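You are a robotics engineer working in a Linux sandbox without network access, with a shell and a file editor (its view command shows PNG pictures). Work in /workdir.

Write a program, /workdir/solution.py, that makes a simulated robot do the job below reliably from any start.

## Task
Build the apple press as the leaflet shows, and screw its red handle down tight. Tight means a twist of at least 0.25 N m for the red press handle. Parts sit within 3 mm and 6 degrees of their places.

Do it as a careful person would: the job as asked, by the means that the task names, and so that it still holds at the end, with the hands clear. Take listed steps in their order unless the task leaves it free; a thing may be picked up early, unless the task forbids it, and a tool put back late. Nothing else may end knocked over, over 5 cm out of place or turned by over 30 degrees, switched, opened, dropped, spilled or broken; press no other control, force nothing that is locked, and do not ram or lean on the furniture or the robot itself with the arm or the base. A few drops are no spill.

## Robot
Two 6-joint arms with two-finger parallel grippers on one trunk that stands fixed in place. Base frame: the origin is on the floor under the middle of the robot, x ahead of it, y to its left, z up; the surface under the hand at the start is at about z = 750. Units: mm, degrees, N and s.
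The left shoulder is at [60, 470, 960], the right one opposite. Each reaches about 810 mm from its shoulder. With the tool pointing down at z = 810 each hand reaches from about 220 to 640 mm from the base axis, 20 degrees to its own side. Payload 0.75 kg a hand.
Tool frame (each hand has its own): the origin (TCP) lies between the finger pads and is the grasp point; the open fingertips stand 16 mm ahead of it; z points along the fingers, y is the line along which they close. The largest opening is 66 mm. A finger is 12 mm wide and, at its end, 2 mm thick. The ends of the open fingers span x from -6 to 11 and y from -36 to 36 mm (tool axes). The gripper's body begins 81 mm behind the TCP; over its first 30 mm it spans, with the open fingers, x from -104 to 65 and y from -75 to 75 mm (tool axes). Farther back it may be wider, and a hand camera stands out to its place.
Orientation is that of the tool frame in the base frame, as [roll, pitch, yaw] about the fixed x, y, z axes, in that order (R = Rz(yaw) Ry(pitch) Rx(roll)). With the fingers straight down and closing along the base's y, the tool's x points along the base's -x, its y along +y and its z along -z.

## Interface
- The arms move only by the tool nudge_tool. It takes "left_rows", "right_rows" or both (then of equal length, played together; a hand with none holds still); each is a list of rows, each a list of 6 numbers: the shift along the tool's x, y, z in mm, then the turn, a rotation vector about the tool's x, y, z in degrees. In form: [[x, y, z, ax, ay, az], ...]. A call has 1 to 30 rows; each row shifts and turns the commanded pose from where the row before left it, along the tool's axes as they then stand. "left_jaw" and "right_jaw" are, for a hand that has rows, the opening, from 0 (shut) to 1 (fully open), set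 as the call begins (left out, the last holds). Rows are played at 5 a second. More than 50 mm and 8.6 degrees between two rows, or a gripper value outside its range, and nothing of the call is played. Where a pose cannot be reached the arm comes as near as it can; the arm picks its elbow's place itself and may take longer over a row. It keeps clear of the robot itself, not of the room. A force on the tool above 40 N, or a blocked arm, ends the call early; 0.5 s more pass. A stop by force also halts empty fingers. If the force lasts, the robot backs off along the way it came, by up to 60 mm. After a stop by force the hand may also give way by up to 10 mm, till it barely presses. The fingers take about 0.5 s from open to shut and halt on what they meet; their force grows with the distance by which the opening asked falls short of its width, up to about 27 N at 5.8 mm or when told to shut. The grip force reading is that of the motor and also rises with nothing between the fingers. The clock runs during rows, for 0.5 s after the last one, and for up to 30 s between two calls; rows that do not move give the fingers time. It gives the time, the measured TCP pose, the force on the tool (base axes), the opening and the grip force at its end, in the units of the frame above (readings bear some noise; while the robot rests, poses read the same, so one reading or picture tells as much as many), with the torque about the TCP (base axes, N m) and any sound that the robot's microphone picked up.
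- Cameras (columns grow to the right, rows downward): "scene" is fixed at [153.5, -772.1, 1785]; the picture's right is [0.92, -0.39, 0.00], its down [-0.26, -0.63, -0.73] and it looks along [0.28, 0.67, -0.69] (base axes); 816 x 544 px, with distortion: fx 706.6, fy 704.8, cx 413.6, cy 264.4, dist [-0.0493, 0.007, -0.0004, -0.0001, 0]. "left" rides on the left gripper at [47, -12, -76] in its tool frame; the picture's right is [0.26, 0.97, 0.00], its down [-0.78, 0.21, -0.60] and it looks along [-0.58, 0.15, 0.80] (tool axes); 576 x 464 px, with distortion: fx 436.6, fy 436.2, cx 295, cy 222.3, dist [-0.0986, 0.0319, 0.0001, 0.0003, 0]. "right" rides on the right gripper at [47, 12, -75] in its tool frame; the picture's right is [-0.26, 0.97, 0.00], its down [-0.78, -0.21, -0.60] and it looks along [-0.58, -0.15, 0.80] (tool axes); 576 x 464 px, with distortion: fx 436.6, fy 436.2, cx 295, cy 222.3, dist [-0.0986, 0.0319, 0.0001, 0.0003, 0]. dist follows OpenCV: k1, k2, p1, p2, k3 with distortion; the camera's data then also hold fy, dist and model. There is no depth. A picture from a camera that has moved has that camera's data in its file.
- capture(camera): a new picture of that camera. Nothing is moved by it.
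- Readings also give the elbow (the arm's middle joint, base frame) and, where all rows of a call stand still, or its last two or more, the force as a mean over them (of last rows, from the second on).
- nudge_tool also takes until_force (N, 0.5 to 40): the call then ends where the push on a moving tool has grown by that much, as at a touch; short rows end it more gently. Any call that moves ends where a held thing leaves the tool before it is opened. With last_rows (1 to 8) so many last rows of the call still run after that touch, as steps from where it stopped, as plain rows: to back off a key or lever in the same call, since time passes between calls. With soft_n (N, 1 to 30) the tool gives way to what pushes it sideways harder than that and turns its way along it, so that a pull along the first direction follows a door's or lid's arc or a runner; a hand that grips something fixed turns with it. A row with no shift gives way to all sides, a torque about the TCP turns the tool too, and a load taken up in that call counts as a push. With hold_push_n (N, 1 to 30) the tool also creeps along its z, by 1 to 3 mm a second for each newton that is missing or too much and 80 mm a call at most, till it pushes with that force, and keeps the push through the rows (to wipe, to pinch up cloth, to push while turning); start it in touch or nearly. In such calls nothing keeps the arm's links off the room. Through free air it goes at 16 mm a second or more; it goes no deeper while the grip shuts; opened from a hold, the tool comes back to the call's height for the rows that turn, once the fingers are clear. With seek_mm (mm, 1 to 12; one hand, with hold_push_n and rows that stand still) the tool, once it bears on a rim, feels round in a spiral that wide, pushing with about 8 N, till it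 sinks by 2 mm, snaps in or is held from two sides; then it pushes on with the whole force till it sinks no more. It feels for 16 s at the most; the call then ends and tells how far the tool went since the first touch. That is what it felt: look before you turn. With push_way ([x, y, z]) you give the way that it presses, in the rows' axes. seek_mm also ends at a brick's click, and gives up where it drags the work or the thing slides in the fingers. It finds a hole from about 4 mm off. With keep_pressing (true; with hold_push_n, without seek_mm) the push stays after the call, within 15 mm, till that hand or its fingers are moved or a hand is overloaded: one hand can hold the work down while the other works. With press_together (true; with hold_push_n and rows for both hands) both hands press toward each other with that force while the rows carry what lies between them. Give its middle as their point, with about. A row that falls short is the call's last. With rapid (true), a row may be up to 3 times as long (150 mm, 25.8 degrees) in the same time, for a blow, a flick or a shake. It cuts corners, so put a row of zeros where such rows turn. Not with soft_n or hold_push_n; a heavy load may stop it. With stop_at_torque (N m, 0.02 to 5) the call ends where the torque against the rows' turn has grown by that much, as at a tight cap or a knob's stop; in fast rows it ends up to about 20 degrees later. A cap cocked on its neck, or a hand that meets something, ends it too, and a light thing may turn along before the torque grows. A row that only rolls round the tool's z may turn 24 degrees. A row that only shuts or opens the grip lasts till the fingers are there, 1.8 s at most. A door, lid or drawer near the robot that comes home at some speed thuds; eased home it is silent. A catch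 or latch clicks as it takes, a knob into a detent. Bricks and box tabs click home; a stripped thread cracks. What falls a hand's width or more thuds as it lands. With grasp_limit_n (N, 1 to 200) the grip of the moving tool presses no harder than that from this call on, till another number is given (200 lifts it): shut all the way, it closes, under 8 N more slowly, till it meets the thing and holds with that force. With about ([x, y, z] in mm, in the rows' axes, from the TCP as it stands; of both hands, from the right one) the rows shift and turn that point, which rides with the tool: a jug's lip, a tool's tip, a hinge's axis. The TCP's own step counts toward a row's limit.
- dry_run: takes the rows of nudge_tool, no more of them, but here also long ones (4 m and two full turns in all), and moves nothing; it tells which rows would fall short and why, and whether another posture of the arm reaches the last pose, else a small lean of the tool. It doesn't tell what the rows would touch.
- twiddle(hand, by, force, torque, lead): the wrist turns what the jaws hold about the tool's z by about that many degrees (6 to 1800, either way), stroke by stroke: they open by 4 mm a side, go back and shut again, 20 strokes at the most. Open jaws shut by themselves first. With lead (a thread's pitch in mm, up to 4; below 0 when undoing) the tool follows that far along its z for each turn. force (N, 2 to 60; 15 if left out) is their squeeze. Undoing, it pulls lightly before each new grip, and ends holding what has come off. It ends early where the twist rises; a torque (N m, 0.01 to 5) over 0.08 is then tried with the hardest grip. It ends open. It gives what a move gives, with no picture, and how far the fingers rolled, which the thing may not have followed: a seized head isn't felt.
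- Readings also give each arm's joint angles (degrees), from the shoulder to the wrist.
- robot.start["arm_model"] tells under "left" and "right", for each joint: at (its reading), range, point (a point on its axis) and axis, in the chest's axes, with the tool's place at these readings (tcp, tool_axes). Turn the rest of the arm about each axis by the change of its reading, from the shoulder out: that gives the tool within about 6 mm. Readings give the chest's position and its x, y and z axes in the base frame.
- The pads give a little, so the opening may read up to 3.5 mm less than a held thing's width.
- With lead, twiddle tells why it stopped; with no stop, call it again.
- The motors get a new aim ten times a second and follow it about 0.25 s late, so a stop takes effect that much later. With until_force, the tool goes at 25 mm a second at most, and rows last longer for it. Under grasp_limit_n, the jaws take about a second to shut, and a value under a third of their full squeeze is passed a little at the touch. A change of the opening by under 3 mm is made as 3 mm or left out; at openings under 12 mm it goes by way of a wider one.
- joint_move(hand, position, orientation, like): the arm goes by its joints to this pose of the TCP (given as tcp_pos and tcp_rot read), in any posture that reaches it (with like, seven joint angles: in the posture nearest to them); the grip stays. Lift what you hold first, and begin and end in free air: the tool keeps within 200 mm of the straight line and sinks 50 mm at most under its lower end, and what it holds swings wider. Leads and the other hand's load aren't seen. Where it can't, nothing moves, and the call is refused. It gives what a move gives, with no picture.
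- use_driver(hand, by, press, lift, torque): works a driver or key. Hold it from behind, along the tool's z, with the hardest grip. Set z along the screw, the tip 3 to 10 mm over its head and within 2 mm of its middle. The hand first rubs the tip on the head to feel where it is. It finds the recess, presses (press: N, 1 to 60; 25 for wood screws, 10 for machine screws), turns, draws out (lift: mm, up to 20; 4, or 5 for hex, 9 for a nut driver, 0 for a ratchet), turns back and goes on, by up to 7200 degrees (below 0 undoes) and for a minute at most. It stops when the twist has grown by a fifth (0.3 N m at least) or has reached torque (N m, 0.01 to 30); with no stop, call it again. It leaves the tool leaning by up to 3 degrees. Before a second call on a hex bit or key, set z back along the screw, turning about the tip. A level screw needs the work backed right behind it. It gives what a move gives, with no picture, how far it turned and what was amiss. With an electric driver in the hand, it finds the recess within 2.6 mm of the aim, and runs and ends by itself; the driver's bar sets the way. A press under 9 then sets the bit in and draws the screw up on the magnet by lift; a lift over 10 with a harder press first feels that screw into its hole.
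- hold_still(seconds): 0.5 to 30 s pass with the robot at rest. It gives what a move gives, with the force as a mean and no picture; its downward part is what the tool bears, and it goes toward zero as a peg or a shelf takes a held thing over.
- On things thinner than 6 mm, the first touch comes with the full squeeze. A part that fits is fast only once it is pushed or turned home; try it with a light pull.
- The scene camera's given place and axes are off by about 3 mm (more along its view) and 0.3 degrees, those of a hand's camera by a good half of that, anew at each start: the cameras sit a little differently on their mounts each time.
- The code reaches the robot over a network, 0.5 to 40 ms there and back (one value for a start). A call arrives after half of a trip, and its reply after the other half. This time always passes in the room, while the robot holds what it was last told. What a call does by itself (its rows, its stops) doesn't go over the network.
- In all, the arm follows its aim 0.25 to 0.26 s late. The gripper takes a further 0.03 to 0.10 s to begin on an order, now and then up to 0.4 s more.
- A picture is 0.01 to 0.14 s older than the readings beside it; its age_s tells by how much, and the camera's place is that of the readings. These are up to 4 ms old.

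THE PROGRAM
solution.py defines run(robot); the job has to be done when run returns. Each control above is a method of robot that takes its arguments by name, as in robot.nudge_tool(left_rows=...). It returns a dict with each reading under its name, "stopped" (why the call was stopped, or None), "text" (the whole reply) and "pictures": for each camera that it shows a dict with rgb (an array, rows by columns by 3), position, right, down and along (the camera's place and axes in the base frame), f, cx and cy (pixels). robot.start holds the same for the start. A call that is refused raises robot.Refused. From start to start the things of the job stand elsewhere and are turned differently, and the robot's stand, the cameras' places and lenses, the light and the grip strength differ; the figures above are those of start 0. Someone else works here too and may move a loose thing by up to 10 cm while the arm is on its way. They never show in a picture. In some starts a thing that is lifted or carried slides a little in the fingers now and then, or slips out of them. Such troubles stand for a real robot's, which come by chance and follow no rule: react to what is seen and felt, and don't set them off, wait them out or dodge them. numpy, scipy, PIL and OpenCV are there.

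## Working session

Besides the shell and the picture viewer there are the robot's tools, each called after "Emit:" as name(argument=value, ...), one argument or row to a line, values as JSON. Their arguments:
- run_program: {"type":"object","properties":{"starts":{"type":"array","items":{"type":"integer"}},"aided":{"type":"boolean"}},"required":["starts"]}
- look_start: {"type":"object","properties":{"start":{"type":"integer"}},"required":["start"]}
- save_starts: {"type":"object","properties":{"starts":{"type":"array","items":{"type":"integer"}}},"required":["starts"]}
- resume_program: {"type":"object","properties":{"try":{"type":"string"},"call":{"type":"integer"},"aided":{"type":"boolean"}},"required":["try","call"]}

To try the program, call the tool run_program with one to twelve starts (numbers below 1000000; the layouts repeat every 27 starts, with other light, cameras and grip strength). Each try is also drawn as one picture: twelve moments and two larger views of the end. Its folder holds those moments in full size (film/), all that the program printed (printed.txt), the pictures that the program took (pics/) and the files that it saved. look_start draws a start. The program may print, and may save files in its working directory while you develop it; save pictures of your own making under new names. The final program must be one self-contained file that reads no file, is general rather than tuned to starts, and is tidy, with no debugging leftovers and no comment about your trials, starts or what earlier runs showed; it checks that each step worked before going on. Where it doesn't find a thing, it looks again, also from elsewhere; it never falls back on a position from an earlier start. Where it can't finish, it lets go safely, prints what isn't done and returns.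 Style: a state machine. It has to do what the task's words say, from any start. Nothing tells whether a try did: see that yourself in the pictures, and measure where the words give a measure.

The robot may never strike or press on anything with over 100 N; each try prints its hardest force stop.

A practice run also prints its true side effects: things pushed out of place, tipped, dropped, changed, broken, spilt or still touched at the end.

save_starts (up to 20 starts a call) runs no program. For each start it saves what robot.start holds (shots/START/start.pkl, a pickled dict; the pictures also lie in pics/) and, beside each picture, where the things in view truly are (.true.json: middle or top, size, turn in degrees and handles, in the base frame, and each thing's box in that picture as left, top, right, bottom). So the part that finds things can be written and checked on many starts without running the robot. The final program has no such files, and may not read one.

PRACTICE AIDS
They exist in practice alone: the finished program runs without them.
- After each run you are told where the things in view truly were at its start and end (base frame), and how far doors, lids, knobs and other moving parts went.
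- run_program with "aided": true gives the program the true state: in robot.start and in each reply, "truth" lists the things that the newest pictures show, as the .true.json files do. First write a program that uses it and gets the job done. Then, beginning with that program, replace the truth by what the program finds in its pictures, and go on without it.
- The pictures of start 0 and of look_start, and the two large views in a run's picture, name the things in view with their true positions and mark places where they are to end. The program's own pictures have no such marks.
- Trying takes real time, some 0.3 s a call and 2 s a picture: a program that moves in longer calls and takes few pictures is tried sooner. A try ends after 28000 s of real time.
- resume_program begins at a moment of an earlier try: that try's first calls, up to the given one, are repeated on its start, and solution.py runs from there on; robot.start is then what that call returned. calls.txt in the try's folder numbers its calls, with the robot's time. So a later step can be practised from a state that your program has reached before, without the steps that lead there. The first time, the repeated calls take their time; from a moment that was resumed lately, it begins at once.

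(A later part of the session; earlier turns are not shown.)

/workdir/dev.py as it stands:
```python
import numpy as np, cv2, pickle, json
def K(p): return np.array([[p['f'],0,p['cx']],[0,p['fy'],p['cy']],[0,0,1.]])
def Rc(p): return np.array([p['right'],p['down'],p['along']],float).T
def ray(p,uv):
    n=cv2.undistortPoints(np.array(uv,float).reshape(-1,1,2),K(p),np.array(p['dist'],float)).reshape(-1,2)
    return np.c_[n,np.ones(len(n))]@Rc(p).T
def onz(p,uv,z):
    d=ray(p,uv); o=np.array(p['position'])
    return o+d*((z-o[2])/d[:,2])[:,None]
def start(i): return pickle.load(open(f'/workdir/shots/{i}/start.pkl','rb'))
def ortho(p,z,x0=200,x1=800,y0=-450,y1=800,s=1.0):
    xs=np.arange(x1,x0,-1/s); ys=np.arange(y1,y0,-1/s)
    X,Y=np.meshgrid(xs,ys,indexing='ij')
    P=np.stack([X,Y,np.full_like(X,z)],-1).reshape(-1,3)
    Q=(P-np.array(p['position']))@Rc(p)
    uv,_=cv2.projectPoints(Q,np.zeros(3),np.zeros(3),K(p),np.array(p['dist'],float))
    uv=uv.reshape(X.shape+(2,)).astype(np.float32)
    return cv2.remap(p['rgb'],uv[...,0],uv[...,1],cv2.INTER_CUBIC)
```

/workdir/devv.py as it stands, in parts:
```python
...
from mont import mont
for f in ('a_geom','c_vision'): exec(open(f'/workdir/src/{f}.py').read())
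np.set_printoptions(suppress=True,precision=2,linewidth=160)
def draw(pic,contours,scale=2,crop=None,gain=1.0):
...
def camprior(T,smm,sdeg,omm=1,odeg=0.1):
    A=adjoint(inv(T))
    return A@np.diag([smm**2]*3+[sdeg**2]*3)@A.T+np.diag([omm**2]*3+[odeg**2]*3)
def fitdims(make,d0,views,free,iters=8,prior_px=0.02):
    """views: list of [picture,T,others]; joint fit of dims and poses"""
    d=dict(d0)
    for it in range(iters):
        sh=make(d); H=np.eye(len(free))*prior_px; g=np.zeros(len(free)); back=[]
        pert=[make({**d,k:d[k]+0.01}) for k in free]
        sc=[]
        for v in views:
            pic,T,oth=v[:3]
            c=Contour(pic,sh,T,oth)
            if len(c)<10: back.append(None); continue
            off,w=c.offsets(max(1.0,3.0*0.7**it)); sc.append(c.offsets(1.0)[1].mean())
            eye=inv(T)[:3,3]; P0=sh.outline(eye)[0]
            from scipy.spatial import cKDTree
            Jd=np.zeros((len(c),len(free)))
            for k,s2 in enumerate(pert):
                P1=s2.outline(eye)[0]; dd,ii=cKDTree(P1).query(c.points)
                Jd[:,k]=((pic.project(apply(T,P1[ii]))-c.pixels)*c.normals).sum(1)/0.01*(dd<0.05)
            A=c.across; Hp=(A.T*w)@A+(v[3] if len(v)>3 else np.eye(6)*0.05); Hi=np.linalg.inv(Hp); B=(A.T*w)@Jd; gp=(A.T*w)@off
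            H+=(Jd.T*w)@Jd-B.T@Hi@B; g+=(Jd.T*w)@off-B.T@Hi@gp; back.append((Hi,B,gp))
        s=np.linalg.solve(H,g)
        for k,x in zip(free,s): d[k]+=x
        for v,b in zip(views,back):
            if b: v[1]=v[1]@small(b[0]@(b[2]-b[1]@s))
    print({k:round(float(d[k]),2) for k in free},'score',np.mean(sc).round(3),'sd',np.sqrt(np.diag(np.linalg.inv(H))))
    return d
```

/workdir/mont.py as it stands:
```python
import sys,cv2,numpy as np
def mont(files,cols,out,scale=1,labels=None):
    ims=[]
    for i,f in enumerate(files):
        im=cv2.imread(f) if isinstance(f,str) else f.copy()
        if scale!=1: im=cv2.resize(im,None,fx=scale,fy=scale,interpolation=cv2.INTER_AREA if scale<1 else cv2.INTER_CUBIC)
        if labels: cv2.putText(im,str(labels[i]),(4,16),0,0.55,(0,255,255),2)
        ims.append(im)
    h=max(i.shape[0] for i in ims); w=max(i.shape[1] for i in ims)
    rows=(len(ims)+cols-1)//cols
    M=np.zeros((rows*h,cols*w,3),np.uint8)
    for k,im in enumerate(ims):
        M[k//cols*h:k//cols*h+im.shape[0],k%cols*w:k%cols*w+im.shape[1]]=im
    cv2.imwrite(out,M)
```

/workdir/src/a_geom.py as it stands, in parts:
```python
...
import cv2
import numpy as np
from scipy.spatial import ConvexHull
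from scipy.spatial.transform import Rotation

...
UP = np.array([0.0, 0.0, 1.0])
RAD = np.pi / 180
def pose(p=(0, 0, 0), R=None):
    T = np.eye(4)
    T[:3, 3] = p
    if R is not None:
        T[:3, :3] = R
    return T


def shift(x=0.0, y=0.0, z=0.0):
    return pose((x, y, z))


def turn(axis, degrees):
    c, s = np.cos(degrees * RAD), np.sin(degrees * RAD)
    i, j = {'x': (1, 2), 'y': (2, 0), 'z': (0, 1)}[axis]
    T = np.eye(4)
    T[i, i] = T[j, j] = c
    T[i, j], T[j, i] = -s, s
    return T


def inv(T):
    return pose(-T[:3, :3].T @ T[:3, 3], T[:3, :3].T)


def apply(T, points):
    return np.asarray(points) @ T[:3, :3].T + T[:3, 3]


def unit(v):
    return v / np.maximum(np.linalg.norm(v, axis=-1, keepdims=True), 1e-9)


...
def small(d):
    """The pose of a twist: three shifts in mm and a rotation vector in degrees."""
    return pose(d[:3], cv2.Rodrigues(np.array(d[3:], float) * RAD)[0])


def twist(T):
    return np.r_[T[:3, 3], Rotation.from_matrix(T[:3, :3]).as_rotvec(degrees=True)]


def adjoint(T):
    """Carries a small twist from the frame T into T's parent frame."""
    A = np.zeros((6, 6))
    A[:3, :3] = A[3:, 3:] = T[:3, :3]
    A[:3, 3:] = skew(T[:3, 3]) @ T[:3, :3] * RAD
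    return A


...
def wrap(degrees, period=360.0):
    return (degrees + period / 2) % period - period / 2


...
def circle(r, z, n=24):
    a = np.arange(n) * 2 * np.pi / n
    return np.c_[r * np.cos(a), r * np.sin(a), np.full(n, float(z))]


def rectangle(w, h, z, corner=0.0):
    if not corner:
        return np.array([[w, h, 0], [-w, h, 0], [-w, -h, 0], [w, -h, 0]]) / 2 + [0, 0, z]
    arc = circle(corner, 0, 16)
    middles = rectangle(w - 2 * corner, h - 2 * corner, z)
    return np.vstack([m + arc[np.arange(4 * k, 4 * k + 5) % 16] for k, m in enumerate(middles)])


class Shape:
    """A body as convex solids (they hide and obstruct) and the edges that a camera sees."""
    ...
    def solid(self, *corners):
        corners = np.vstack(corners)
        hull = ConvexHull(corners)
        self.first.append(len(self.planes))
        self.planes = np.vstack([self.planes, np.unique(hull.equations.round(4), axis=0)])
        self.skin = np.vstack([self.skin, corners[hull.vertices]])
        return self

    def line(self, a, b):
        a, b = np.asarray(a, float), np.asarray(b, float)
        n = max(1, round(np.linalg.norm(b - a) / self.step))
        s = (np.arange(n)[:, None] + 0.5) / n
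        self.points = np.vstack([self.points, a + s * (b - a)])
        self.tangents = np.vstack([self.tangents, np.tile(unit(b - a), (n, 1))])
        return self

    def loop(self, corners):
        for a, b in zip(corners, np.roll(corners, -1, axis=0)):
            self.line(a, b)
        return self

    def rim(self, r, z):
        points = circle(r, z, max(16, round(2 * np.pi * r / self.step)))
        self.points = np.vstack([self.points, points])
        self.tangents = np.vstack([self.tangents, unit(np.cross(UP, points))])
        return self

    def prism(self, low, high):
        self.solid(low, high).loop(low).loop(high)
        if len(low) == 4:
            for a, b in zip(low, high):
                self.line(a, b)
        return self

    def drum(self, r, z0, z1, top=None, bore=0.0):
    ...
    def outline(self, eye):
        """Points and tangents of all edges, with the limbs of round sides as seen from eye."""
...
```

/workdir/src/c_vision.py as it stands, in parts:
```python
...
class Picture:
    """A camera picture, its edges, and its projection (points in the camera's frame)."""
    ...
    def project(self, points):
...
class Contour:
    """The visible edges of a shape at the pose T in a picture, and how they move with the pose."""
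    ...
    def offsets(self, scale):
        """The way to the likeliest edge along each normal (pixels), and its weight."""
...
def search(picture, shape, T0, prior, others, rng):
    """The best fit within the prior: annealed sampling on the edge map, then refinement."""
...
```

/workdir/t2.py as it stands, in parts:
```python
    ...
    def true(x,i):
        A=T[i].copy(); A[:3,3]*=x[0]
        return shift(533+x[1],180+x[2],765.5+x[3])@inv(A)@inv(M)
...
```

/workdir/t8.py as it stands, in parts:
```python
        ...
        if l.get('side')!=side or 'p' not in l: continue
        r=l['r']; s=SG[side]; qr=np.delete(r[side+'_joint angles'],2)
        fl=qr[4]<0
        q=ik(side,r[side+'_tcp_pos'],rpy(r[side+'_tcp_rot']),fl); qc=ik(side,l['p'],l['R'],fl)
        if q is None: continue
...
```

View /workdir/v/sc0.png

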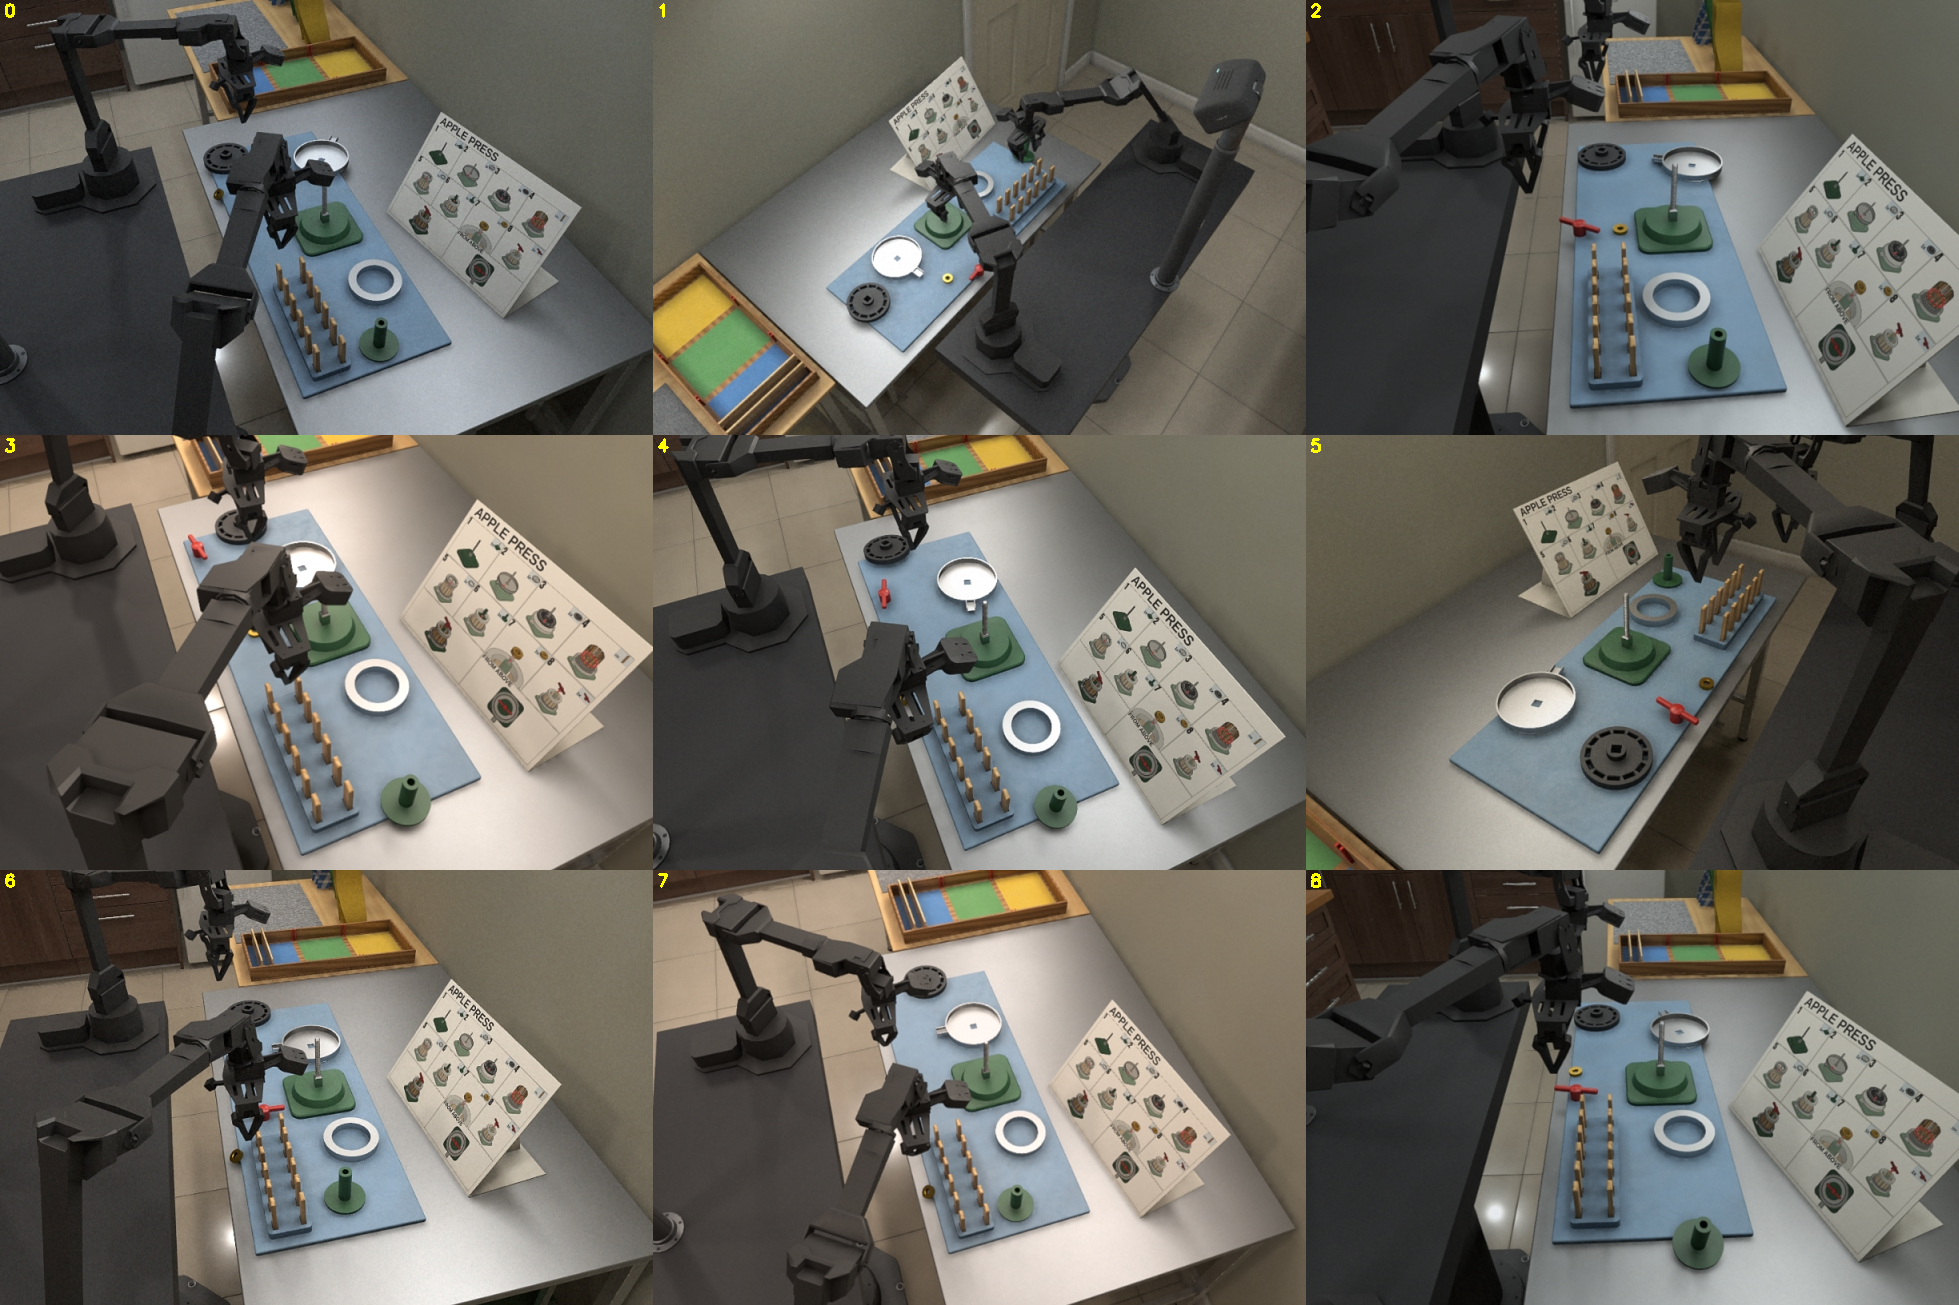

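```bash
cd /workdir && python3 - <<'E'
s=open('src/a_geom.py').read()
s=s.replace('''def turn(axis, degrees):
    c, s = np.cos(degrees * RAD), np.sin(degrees * RAD)
    i, j = {'x': (1, 2), 'y': (2, 0), 'z': (0, 1)}[axis]
    T = np.eye(4)
    T[i, i] = T[j, j] = c
    T[i, j], T[j, i] = -s, s
    return T


def inv(T):
    return pose(-T[:3, :3].T @ T[:3, 3], T[:3, :3].T)


def apply(T, points):
    return np.asarray(points) @ T[:3, :3].T + T[:3, 3]
''','''def turn(axis, degrees):
    c, s = np.cos(degrees * RAD), np.sin(degrees * RAD)
    i, j = {'x': (1, 2), 'y': (2, 0), 'z': (0, 1)}[axis]
    T = np.tile(np.eye(4), np.shape(degrees) + (1, 1))
    T[..., i, i] = T[..., j, j] = c
    T[..., i, j], T[..., j, i] = -s, s
    return T


def apply(T, points):
    if T.ndim == 2:
        return np.asarray(points) @ T[:3, :3].T + T[:3, 3]
    return points @ np.swapaxes(T[..., :3, :3], -1, -2) + T[..., None, :3, 3]
''').replace('''import numpy as np
from scipy.spatial import''','''import numpy as np
from numpy.linalg import inv, norm
from scipy.spatial import''').replace('np.linalg.norm','norm')
open('src/a_geom.py','w').write(s)
s=open('src/c_vision.py').read().replace('np.linalg.norm','norm').replace('np.linalg.inv','inv')
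open('src/c_vision.py','w').write(s)
E
cat > src/d_kinematics.py <<'E'


# ---------------------------------------------------------------- how the arms are built

SHOULDERS = {'left': np.array([60.0, 470.0, 960.0]), 'right': np.array([60.0, -470.0, 960.0])}
SIGNS = {'left': np.array([-1, 1, 1, -1, 1, -1]), 'right': np.ones(6)}
AXES = 'zyyzyz'
LINKS = [(0, 0, 0), (0, 0, 0), (60, 0, 300), (0, 0, 300), (0, 0, 0), (0, 0, 0)]
HAND = 200.0
LOWEST = np.array([-110.0, -90, 14, -175, -105, -175])
HIGHEST = np.array([110.0, 70, 172, 175, 126, 175])
WIDEST = 66.0
MASSES = [(1, (20, 0, 200), 0.8), (2, (0, 0, 130), 0.35), (3, (0, 0, -50), 0.4),
          (4, (0, 0, 45), 0.12), (5, (-25, 0, -100), 0.6)]


def frames(side, q):
    """The frames of the six links at the joint angles q; the last is the tool's."""
    T, links = pose(SHOULDERS[side]), []
    for j, (axis, link) in enumerate(zip(AXES, LINKS)):
        T = T @ pose(link) @ turn(axis, q[..., j])
        links.append(T)
    links[-1] = T @ shift(z=HAND)
    return np.stack(links, axis=-3)


def tool_at(side, q):
    return frames(side, q)[..., 5, :, :]


def joints_for(side, T, flip):
    """The joint angles for tool poses T with the wrist bent down or, with flip, up; NaN if too far."""
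    wrist = T[..., :3, 3] - HAND * T[..., :3, 2] - SHOULDERS[side]
    upper, fore, kink = np.hypot(60, 300), 300.0, np.arctan2(60, 300)
    bend = ((wrist ** 2).sum(axis=-1) - upper ** 2 - fore ** 2) / (2 * upper * fore)
    bend = np.arccos(np.where(np.abs(bend) < 1, bend, np.nan))
    lean = (np.arctan2(np.hypot(wrist[..., 0], wrist[..., 1]), wrist[..., 2])
            - np.arctan2(fore * np.sin(bend), upper + fore * np.cos(bend)))
    waist = np.arctan2(wrist[..., 1], wrist[..., 0])
    M = turn('y', -(lean + bend) / RAD) @ turn('z', -waist / RAD) @ T
    s = np.where(flip, -1, 1)
    return np.stack([waist, lean - kink, bend + kink, np.arctan2(s * M[..., 1, 2], s * M[..., 0, 2]),
                     s * np.arccos(np.clip(M[..., 2, 2], -1, 1)),
                     np.arctan2(s * M[..., 2, 1], -s * M[..., 2, 0])], axis=-1) / RAD


def joints_like(side, T, like):
    """The joint angles for T that go on from the posture like, even past a joint's stop."""
    return like + wrap(joints_for(side, T, like[..., 4] < 0) - like)


def slack(q):
    """Degrees left to the nearest joint stop or straight joint; below 0 where q is out of reach."""
    room = np.minimum(q - LOWEST, HIGHEST - q).min(axis=-1)
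    return np.nan_to_num(np.minimum(room, np.abs(q[..., 4]) - 6), nan=-90.0)


def jacobian(links):
    """The tool's twist in its own frame for one degree of each joint."""
    back = inv(links[5])
    return np.array([adjoint(back @ T)[:, 3 + 'xyz'.index(axis)] for T, axis in zip(links, AXES)]).T


def gravity_torques(links, loads=()):
    """N m on each joint from the arm's own weight and from loads (link, point, kg)."""
    torques = np.zeros(6)
    axes = np.array([T[:3, 'xyz'.index(axis)] for T, axis in zip(links, AXES)])
    for link, point, mass in [*MASSES, *loads]:
        levers = (apply(links[link], point) - links[:, :3, 3]) / 1000
        torques[:link + 1] += (axes * np.cross(levers, -9.81 * mass * UP)).sum(axis=1)[:link + 1]
    return torques


def finger_shape(sign):
    """One finger, its inner face at y = 0."""
    def section(x0, x1, thick, z):
        return np.array([[x0, 0, z], [x1, 0, z], [x1, sign * thick, z], [x0, sign * thick, z]], float)

    tip, neck, root = section(0, 10, 2, 15), section(-9, 24, 28, -48), section(-24, 35, 36, -58)
    shape = Shape(3).solid(tip, neck).solid(neck, root, section(-28, 33, 36, -81))
    return shape.line(tip[0], tip[1]).line(tip[0], neck[0]).line(tip[2], neck[2])


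def box(x0, x1, y0, y1, z0, z1):
    return np.array(list(itertools.product((x0, x1), (y0, y1), (z0, z1))), float)
E
sed -i "s/for f in ('a_geom','c_vision')/for f in ('a_geom','c_vision','d_kinematics')/" devv.py
cat > bundle.py <<'E'
from devv import *
from scipy.spatial import cKDTree
def reading(r,side):
    T=pose(r[side+'_tcp_pos'],Rotation.from_euler('xyz',r[side+'_tcp_rot'],degrees=True).as_matrix())
    q=np.delete(r[side+'_joint angles'],2)*SIGNS[side]
    F=frames(side,q); J=jacobian(F); W=np.diag([1/.1**2]*3+[1/.04**2]*3)
    return q+np.linalg.solve(J.T@W@J+np.eye(6)/.04**2,J.T@W@twist(inv(F[5])@T))
def mount(side):
    s=1 if side=='left' else -1
    ax=np.array([[.26*s,.97,0],[-.78,.21*s,-.6],[-.58,.15*s,.8]]).T
    return ax
def bundle(obs,makers,dims,free,poses,pose_sigma,sig,iters=10,verbose=True):
    """obs: dict(pic,q,side,start,name,M); poses[(start,name)]"""
    keys=sorted({(o['start'],o['side']) for o in obs}); pk=sorted(poses); dk=[(n,k) for n in free for k in free[n]]
    na=24; n=na*len(keys)+6*len(pk)+len(dk)
    X={k:np.zeros(na) for k in keys}; P0={k:v.copy() for k,v in poses.items()}
    for o in obs:
        o['tau']=gravity_torques(frames(o['side'],o['q'])); o['t']=np.zeros(6)
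    for it in range(iters):
        H=np.zeros((n,n)); g=np.zeros(n); back=[]; sc=[]
        sh={m:makers[m](dims[m]) for m in makers}; pert={(m,k):makers[m]({**dims[m],k:dims[m][k]+.01}) for m,k in dk}
        for o in obs:
            x=X[o['start'],o['side']]; ia=na*keys.index((o['start'],o['side'])); pl=np.tanh(o['tau']/.03)
            F=frames(o['side'],o['q']+x[:6]+x[6:12]*o['tau']+x[12:18]*pl+o['t']); J=jacobian(F); M=o['M']@small(x[18:])
            key=(o['start'],o['name']); T=inv(F[5]@M)@poses[key]
            if it==0: T=o['T']
            c=Contour(o['pic'],sh[o['name']],T,o.get('oth',[]))
            if len(c)<10: back.append(None); continue
            off,w=c.offsets(max(1,1.6*.8**it)); sc.append(c.offsets(1)[1].mean())
            if it==0: off=off+c.across@twist(inv(inv(F[5]@M)@poses[key])@T)
            elif it<3 :
                T2=o['T']; c=Contour(o['pic'],sh[o['name']],T2,o.get('oth',[])); off,w=c.offsets(1.3); off=off+c.across@twist(inv(T)@T2)
            w=w/.25/max(1,w.sum()/40)
            Ac=-c.across@adjoint(inv(T)); Aq=Ac@adjoint(inv(M))@J
            A=np.zeros((len(c),n)); A[:,ia:ia+na]=np.c_[Aq,Aq*o['tau'],Aq*pl,Ac]
            ip=na*len(keys)+6*pk.index(key); A[:,ip:ip+6]=c.across
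            Tc=T if it>=3 else o['T']; eye=inv(Tc)[:3,3]
            for k,(m,kk) in enumerate(dk):
                if m!=o['name']: continue
                P1=pert[m,kk].outline(eye)[0]; dd,ii=cKDTree(P1).query(c.points)
                A[:,n-len(dk)+k]=((o['pic'].project(apply(Tc,P1[ii]))-c.pixels)*c.normals).sum(1)/.01*(dd<.05)
            S=np.diag(1/np.array(sig['t'])**2); Hi=inv((Aq.T*w)@Aq+S); B=(Aq.T*w)@A; gt=(Aq.T*w)@off-S@o['t']
            H+=(A.T*w)@A-B.T@Hi@B; g+=(A.T*w)@off-B.T@Hi@gt; back.append((Hi,B,gt))
        pr=np.r_[np.tile(np.r_[sig['o'],sig['f'],sig['p'],sig['m']],len(keys)),np.concatenate([pose_sigma[k[1]] for k in pk]),[3.]*len(dk)]
        cur=np.r_[np.concatenate([X[k] for k in keys]),np.concatenate([twist(inv(P0[k])@poses[k]) for k in pk]),np.zeros(len(dk))]
        H+=np.diag(1/pr**2); g-=cur/pr**2; s=np.linalg.solve(H,g); sd=np.sqrt(np.diag(inv(H)))
        for i,k in enumerate(keys): X[k]+=s[na*i:na*i+na]
        for i,k in enumerate(pk): poses[k]=poses[k]@small(s[na*len(keys)+6*i:][:6])
        for i,(m,k) in enumerate(dk): dims[m][k]+=s[n-len(dk)+i]
        for o,b in zip(obs,back):
            if b: o['t']=o['t']+b[0]@(b[2]-b[1]@s)
    for o in obs:
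        x=X[o['start'],o['side']]
        o['Tf']=inv(tool_at(o['side'],o['q']+x[:6]+x[6:12]*o['tau']+x[12:18]*np.tanh(o['tau']/.03)+o['t'])@o['M']@small(x[18:]))@poses[o['start'],o['name']]
    if verbose:
        print('score',np.mean(sc).round(3),'transient rms',np.sqrt(np.mean([o['t']**2 for o in obs],axis=0)).round(3)*100,'/100')
        for i,k in enumerate(keys): print(k,'off',X[k][:6],'flex',X[k][6:12],'play',X[k][12:18],'mount',X[k][18:],'\n    sd',sd[na*i:na*i+na])
        for k in pk: print(k,twist(poses[k]))
        for m in free: print(m,{k:round(float(dims[m][k]),2) for k in dims[m]},'sd',[round(sd[n-len(dk)+dk.index((m,k))],2) for k in free[m]])
    return X
E
cat > t10.py <<'E'
from bundle import *
from dev import start
def stand(d):
    s=Shape(4)
    a,b,c=rectangle(d['w'],d['w'],0,d['c']),rectangle(d['w'],d['w'],d['t1'],d['c']),rectangle(d['w2'],d['w2'],d['t'],d['c2'])
    s.solid(a,b,c).loop(b).loop(c)
    s.drum(d['r0'],d['t'],d['h'],d['r1'])
    s.prism(rectangle(d['k'],d['k'],d['h']),rectangle(d['k'],d['k'],d['hk']))
    s.solid(rectangle(d['k'],d['k'],d['hk']),rectangle(11,11,d['hk']+5))
    s.drum(d['rs'],d['hk']+5,d['H']-d['ch'])
    s.rim(d['rt'],d['H'])
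    return s
D=dict(w=161.5,c=26,t1=2.5,t=8.6,w2=153.4,c2=21.6,r0=65.6,r1=57.7,h=27.4,k=18,hk=54.8,rs=5.75,H=168,ch=2.3,rt=3.9)
if __name__=='__main__':
  rng=np.random.default_rng(0); obs=[]; poses={}
  for st in (0,2):
    L=pickle.load(open(f'runs/006_start{st}/log.pkl','rb'))[0][5:47]; W=shift(533,180,762); poses[st,'stand']=W
    Ms=[]
    for l in L:
        pic=Picture(l['pic']); q=reading(l['r'],'left'); Ms.append(inv(tool_at('left',q))@pic.told)
        T0=inv(pic.told)@W; f=search(pic,stand(D),T0,camprior(T0,5,3),[],rng)
        if f.score>.5: obs.append(dict(pic=pic,q=q,side='left',start=st,name='stand',T=f.T))
    d=np.array([twist(inv(Ms[0])@m) for m in Ms]); M=Ms[0]@small(d.mean(0)); print('mount',twist(M),d.std(0),M)
    for o in obs: o.setdefault('M',M)
  z=[1e-4]*6
  for f,p,t in ((z,z,[.03,.03,.03,.1,.1,.1]),([.01,.2,.3,1,1,1],[.01,.1,.1,.3,.3,.3],[.03,.03,.03,.1,.1,.1])):
    dims={'stand':dict(D)}; ps={k:v.copy() for k,v in poses.items()}
    bundle(obs,{'stand':stand},dims,{'stand':[k for k in D if k!='H']},ps,{'stand':[.4,.4,.1,.02,.02,.02]},dict(o=[1,1,1,2,2,5],f=f,p=p,m=[2,2,2,.2,.2,.2],t=t))
  mont([draw(o['pic'],[Contour(o['pic'],stand(dims['stand']),o['Tf'])],2,640) for o in obs[::14]],3,'v/a.png')
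E
time python3 t10.py
```

```text
mount [ 47.04 -12.39 -75.29 -31.15 -23.97  72.42] [0.38 0.35 0.26 0.09 0.06 0.05] [[  0.26  -0.78  -0.58  47.04]
 [  0.97   0.21   0.15 -12.39]
 [ -0.    -0.6    0.8  -75.29]
 [  0.     0.     0.     1.  ]]
mount [ 47.02 -12.31 -75.22 -31.16 -23.99  72.39] [0.44 0.26 0.21 0.04 0.04 0.02] [[  0.26  -0.78  -0.58  47.02]
 [  0.97   0.21   0.15 -12.31]
 [  0.    -0.6    0.8  -75.22]
 [  0.     0.     0.     1.  ]]
score 0.824 transient rms [0.9 1.2 0.8 7.  3.9 5.1] /100
(0, 'left') off [-0.08  0.21 -0.22 -0.02 -0.66 -2.93] flex [ 0. -0. -0.  0. -0.  0.] play [ 0.  0. -0.  0. -0.  0.] mount [-0.58  0.09 -0.2  -0.    0.04  0.03] 
    sd [0.04 0.04 0.05 0.02 0.03 0.2  0.   0.   0.   0.   0.   0.   0.   0.   0.   0.   0.   0.   0.2  0.13 0.36 0.02 0.12 0.16]
(2, 'left') off [-0.01  0.02 -0.03  0.02 -0.11  5.37] flex [ 0. -0. -0.  0.  0.  0.] play [ 0.  0. -0.  0.  0.  0.] mount [ 1.25 -1.23  1.58 -0.2   0.18  0.13] 
    sd [0.04 0.04 0.05 0.02 0.03 0.2  0.   0.   0.   0.   0.   0.   0.   0.   0.   0.   0.   0.   0.2  0.13 0.36 0.02 0.12 0.16]
(0, 'stand') [536.03 179.62 762.06  -0.02   0.06  -0.03]
(2, 'stand') [533.64 180.08 762.02  -0.    -0.02  -0.01]
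stand {'w': 162.76, 'c': 26.1, 't1': 2.77, 't': 9.61, 'w2': 154.83, 'c2': 22.09, 'r0': 66.15, 'r1': 58.2, 'h': 27.97, 'k': 18.21, 'hk': 55.01, 'rs': 5.85, 'H': 168.0, 'ch': 2.16, 'rt': 3.96} sd [np.float64(0.18), np.float64(0.12), np.float64(0.2), np.float64(0.19), np.float64(0.17), np.float64(0.13), np.float64(0.08), np.float64(0.07), np.float64(0.17), np.float64(0.06), np.float64(0.17), np.float64(0.02), np.float64(0.09), np.float64(0.03)]
score 0.824 transient rms [1.  1.2 0.8 5.3 3.6 4.2] /100
(0, 'left') off [-0.08  0.16 -0.11 -0.02 -0.67 -2.9 ] flex [ 0.    0.   -0.01  0.22  0.02  0.65] play [ 0.    0.   -0.   -0.01 -0.01  0.15] mount [-0.5   0.04 -0.97  0.03  0.04  0.03] 
    sd [0.04 0.13 0.31 0.02 0.03 0.2  0.01 0.01 0.08 0.14 0.24 0.93 0.01 0.1  0.1  0.04 0.04 0.07 0.2  0.13 0.37 0.03 0.12 0.16]
(2, 'left') off [-0.01  0.03  0.04  0.02 -0.11  5.39] flex [ 0.   -0.01  0.    0.55  0.2   0.48] play [ 0.    0.    0.   -0.03 -0.    0.13] mount [ 1.26 -1.35  0.99 -0.14  0.17  0.12] 
    sd [0.04 0.13 0.31 0.02 0.03 0.2  0.01 0.01 0.08 0.14 0.24 0.93 0.01 0.1  0.1  0.04 0.04 0.07 0.2  0.13 0.37 0.03 0.12 0.16]
(0, 'stand') [535.8  179.7  762.03  -0.03   0.05  -0.03]
(2, 'stand') [533.33 180.23 761.95  -0.01  -0.03  -0.01]
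stand {'w': 163.26, 'c': 26.19, 't1': 2.03, 't': 8.96, 'w2': 155.31, 'c2': 22.19, 'r0': 66.35, 'r1': 58.37, 'h': 27.38, 'k': 18.27, 'hk': 54.55, 'rs': 5.86, 'H': 168.0, 'ch': 2.21, 'rt': 3.96} sd [np.float64(0.19), np.float64(0.12), np.float64(0.21), np.float64(0.2), np.float64(0.18), np.float64(0.13), np.float64(0.08), np.float64(0.07), np.float64(0.18), np.float64(0.06), np.float64(0.18), np.float64(0.02), np.float64(0.09), np.float64(0.03)]
real	0m36.370s
user	0m55.068s
sys	0m1.551s
```

```bash
cd /workdir
cat > t11.py <<'E'
from bundle import *
import t5
from t5 import S
rng=np.random.default_rng(0)
S['pan'][1].update(R=80,ri=76.3,f=3.6,k=18.6,sw=11.5,si=9.7,sl=107.5,sh=19)
S['floor'][1].update(t=16,k=18.6,rs=52.2,a=10.7,b=22.8)
S['hoop'][1].update(ri=43.4); S['piston'][1].update(t=7,r=12.8,ri=6.3); S['washer'][1].update(ri=7.4); S['handle'][1].update(R=14.5,h=28,w=10.3,z0=18,z1=29)
S['rack'][1].update(z1=88,a2=4.5,b2=16.6,ha=11.5,hb=23.6,h=18,w=84,l=269,c=12)
def drop(make,zmin=0.5):
    def m(d):
        s=make(d); k=s.points[:,2]>zmin; s.points,s.tangents=s.points[k],s.tangents[k]; return s
    return m
L=pickle.load(open('runs/007_start5/log.pkl','rb')); obs=[]; poses={}; Ms={'left':[],'right':[]}
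makers={n:drop(S[n][0]) for n in S}; dims={n:dict(S[n][1]) for n in S}
for l in L:
    if l['name']=='jaw': continue
    name,side=l['name'],l['side']; W=S[name][3]; poses[5,name]=W.copy()
    pic=Picture(l['pic']); q=reading(l['r'],side); Ms[side].append(inv(tool_at(side,q))@pic.told)
    T0=inv(pic.told)@W; A=adjoint(inv(W)@tool_at(side,q))
    P=A@np.diag(np.array([4,4,4,2,2,4])**2.)@A.T+np.diag(np.array([6 if name in('washer','handle') else 1]*2+[.5,.1,.1,10 if name=='handle' else .5])**2.)
    f=search(pic,makers[name](dims[name]),T0,P,[],rng); print(name,round(f.score,2),end='; ')
    if f.score>.45: obs.append(dict(pic=pic,q=q,side=side,start=5,name=name,T=f.T))
for side,M in Ms.items():
    d=np.array([twist(inv(M[0])@m) for m in M]); M=M[0]@small(d.mean(0)); print('mount',twist(M))
    for o in obs:
        if o['side']==side: o['M']=M
fix={'pan':['sf'],'floor':['ph'],'hoop':[],'piston':[],'washer':[],'handle':[],'rack':['z0']}
free={n:[k for k in dims[n] if k not in fix[n]] for n in S}
sg={n:[.4,.4,.05,.02,.02,.4] for n in S}; sg['washer']=[20,20,.05,.02,.02,.02]; sg['handle']=[20,20,.05,.02,.02,20]; sg['rack'][5]=.02
for n in ('hoop','piston'): sg[n][5]=.02
bundle(obs,makers,dims,free,poses,sg,dict(o=[1,1,1,2,2,5],f=[.01,.02,.05,.4,.3,.6],p=[.01,.01,.01,.05,.05,.2],m=[2,2,2,.2,.2,.2],t=[.02,.025,.02,.07,.06,.07]),14)
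pick=[o for n in S for o in [x for x in obs if x['name']==n][::3][:2]][:12]
mont([draw(o['pic'],[Contour(o['pic'],makers[o['name']](dims[o['name']]),o['Tf'])],2 if o['name'] in('pan','floor','rack','hoop') else 3,480,1.3) for o in pick],4,'v/a.png')
E
time python3 t11.py | sed 's/np.float64//g'
```

```text
pan 0.79; pan 0.7; pan 0.74; pan 0.87; pan 0.8; pan 0.77; pan 0.85; pan 0.8; pan 0.85; floor 0.84; floor 0.78; floor 0.85; floor 0.86; floor 0.84; floor 0.87; floor 0.87; floor 0.89; floor 0.87; handle 0.67; handle 0.65; handle 0.81; handle 0.76; handle 0.84; handle 0.84; washer 0.99; washer 0.99; washer 0.95; washer 0.98; washer 0.95; washer 0.93; piston 0.95; piston 0.95; piston 0.91; piston 0.84; piston 0.96; piston 0.96; hoop 0.97; hoop 0.97; hoop 0.99; hoop 0.99; hoop 0.99; hoop 0.99; rack 0.77; rack 0.82; rack 0.71; rack 0.84; rack 0.78; rack 0.84; rack 0.84; rack 0.83; rack 0.84; mount [ 46.86 -12.71 -75.47 -31.17 -23.98  72.37]
mount [ 47.29  12.34 -74.92 -25.69 -33.39 100.77]
score 0.847 transient rms [1.5 3.3 1.6 8.  7.2 5. ] /100
(5, 'left') off [-0.52 -0.79  1.23  1.48 -1.84 -0.41] flex [ 0.    0.03 -0.02  0.14  0.27 -0.07] play [ 0.   -0.    0.   -0.02 -0.04 -0.05] mount [ 0.02  0.45  1.82 -0.24  0.24  0.18] 
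    sd [0.04 0.11 0.11 0.04 0.04 0.23 0.01 0.01 0.03 0.25 0.15 0.59 0.01 0.01 0.01 0.03 0.02 0.08 0.23 0.19 0.76 0.05 0.13 0.16]
(5, 'right') off [ 0.38  0.41 -0.56 -1.26  1.27 -0.1 ] flex [ 0.    0.   -0.09 -0.3   0.42  0.19] play [ 0.    0.   -0.    0.06 -0.06  0.06] mount [-2.7  -0.57  0.58 -0.2   0.04  0.05] 
    sd [0.03 0.1  0.13 0.04 0.04 0.21 0.01 0.01 0.04 0.18 0.17 0.59 0.01 0.01 0.01 0.03 0.03 0.08 0.2  0.14 0.26 0.04 0.12 0.16]
(5, 'floor') [392.4  437.77 762.    -0.01   0.01  27.55]
(5, 'handle') [346.22 292.96 762.     0.01  -0.    -9.5 ]
(5, 'hoop') [567.45  -0.58 762.     0.    -0.01   0.  ]
(5, 'pan') [607.43 408.17 762.    -0.01  -0.   -77.26]
(5, 'piston') [ 612.55 -158.38  762.      0.01   -0.01   -0.  ]
(5, 'rack') [362.7   27.78 761.99   0.01  -0.01   0.  ]
(5, 'washer') [335.32 174.9  762.    -0.    -0.     0.  ]
pan {'R': 79.75, 'f': 3.59, 'H': 19.71, 'ri': 76.08, 'k': 18.49, 'sw': 10.95, 'si': 9.68, 'sh': 23.32, 'sl': 110.72, 'sf': 6.0} sd [(0.25), (0.63), (0.62), (0.24), (0.13), (0.1), (0.09), (0.7), (0.6)]
floor {'R': 65.28, 't': 15.74, 'rh': 17.35, 'H': 29.21, 'k': 18.47, 'ph': 0.0, 'rs': 51.81, 'a': 10.61, 'b': 22.65} sd [(0.24), (0.53), (0.07), (0.52), (0.13), (0.19), (0.06), (0.1)]
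hoop {'R': 61.52, 'H': 19.63, 'ri': 43.07} sd [(0.12), (0.53), (0.09)]
piston {'R': 41.9, 't': 9.33, 'r': 12.86, 'H': 82.71, 'ri': 6.38} sd [(0.1), (0.64), (0.04), (0.47), (0.05)]
washer {'R': 15.97, 'H': 10.27, 'ri': 7.37} sd [(0.07), (0.69), (0.04)]
handle {'R': 14.37, 'h': 27.97, 'L': 46.79, 'w': 9.83, 'z0': 17.84, 'z1': 28.87} sd [(0.06), (0.61), (0.19), (0.06), (0.64), (0.61)]
rack {'a': 8.03, 'b': 20.05, 'z0': 10.0, 'z1': 87.81, 'a2': 4.6, 'b2': 16.6, 'ha': 11.45, 'hb': 23.62, 'h': 17.69, 'w': 84.26, 'l': 269.23, 'c': 12.22} sd [(0.04), (0.06), (0.14), (0.08), (0.16), (0.09), (0.13), (0.19), (0.12), (0.37), (0.66)]
real	0m18.071s
user	0m23.957s
sys	0m0.810s
```

View /workdir/v/a.png

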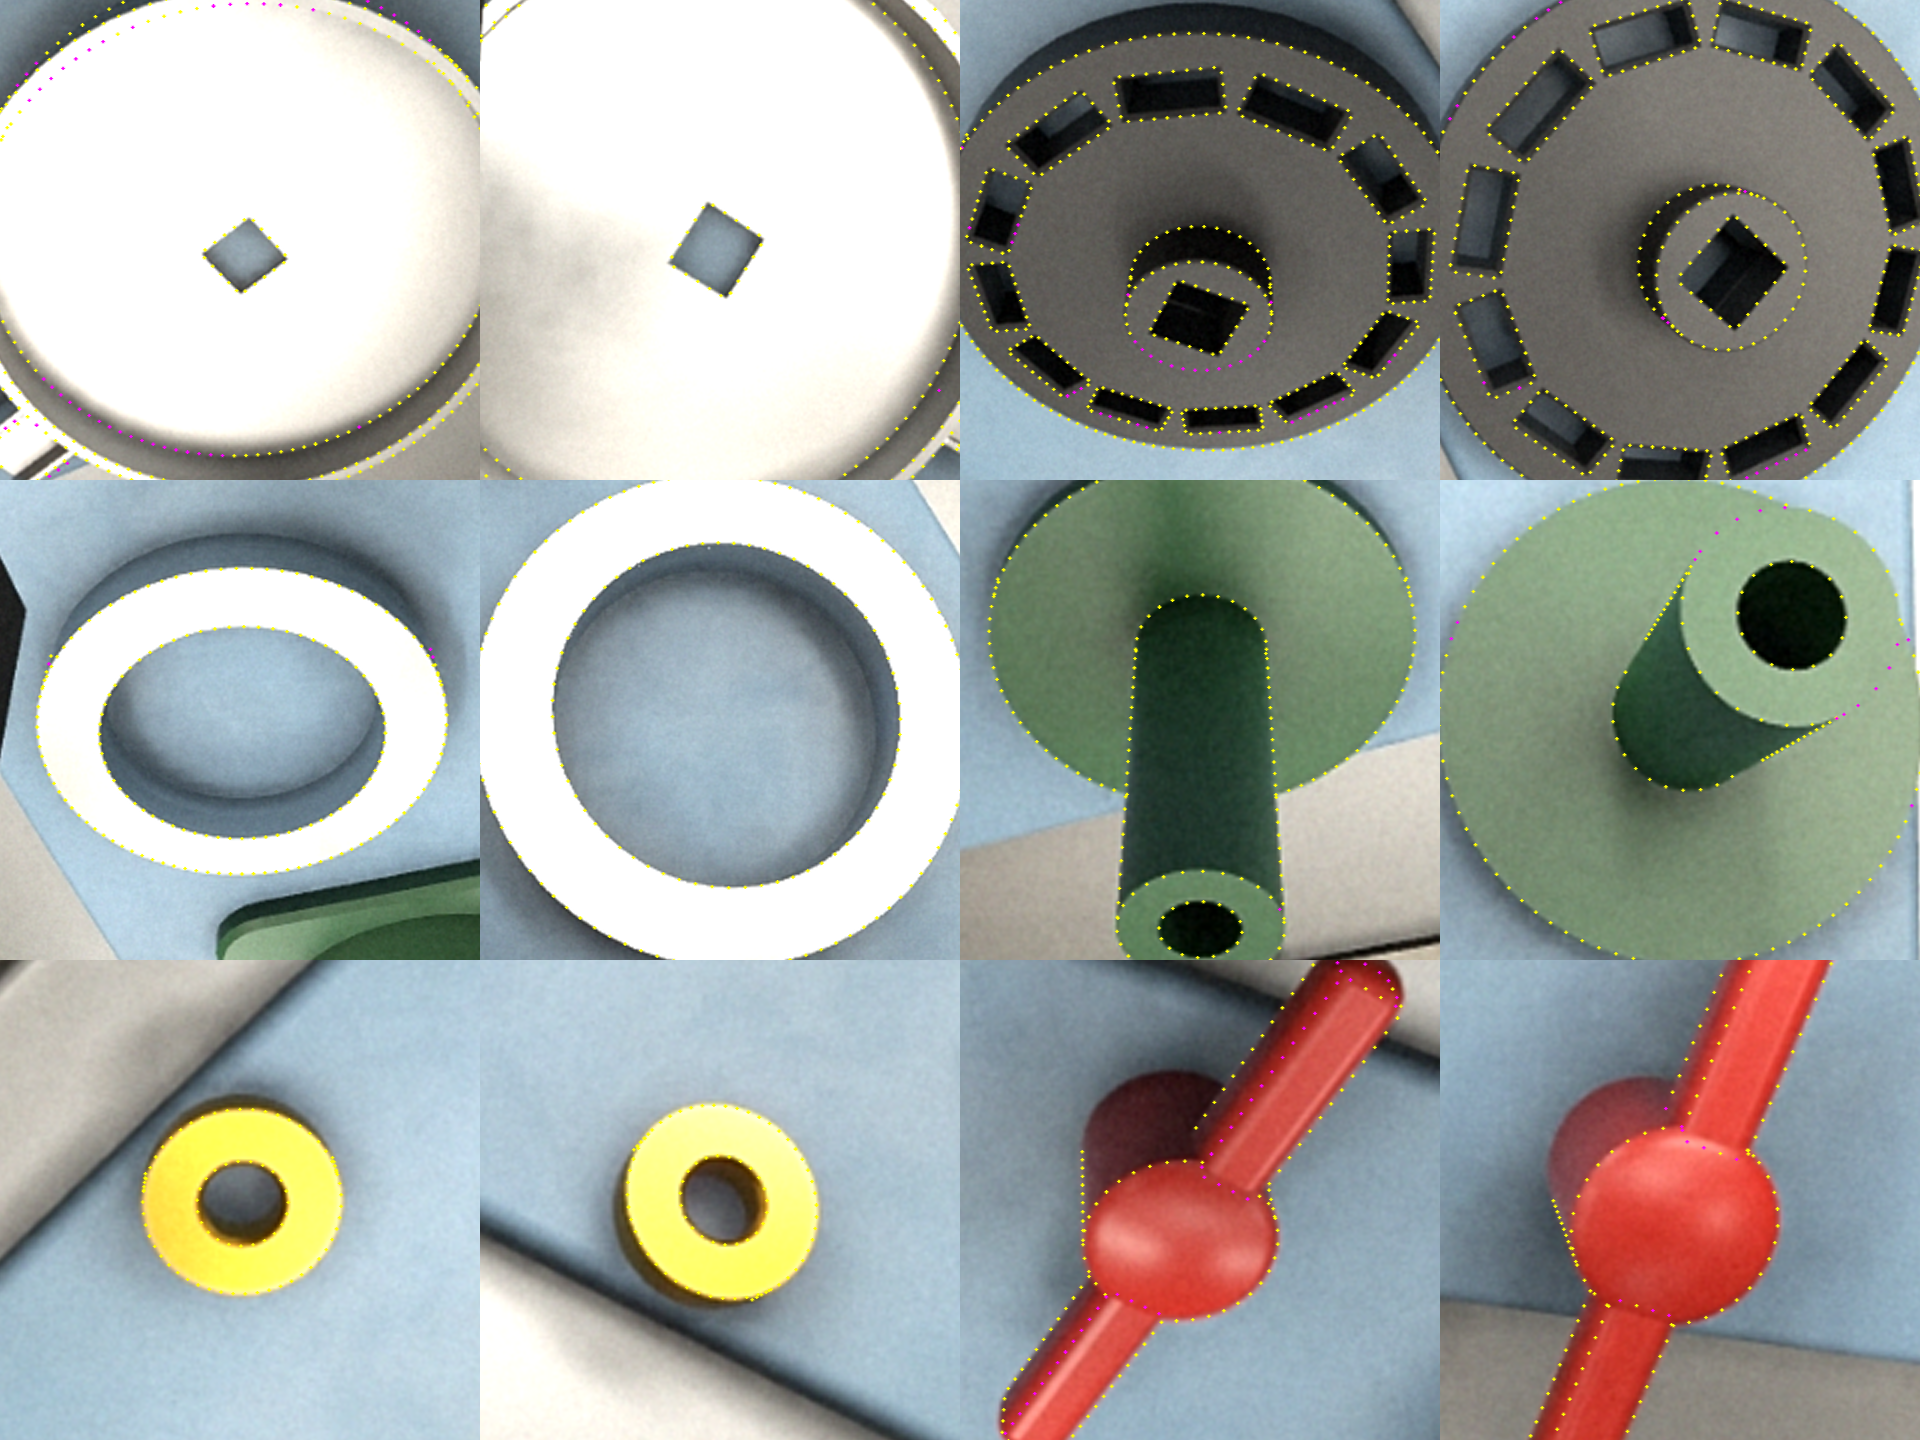

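```bash
cd /workdir && cat > t12.py <<'E'
from dev import *
from mont import mont
ims=[]
for i in range(27):
    s=start(i); tr=json.load(open(f'shots/{i}/pics/000_scene.true.json'))['things']
    st=np.array([t['centre'] for t in tr if t['name']=='beech stave']); x,y=st[:,0].min()+170,st[:,1].max()+153
    im=ortho(s['pictures']['scene'],756,x-300,x+350,y-560,y+560,0.42)[...,::-1]
    im=np.clip(im*1.3,0,255).astype(np.uint8)
    P=lambda dx,dy:(int((560-dy)*.42),int((350-dx)*.42))
    cv2.rectangle(im,P(107,410),P(-216,-430),(0,0,255),1); cv2.line(im,P(160,560),P(160,-560),(0,255,0),1); cv2.circle(im,P(0,0),3,(255,0,255))
    cv2.line(im,P(285-x,560),P(285-x,-560),(255,0,0),1)
    ims.append(im)
mont(ims,4,'v/a.png',1,list(range(27)))
E
python3 t12.py
```

```text
(no output)
```

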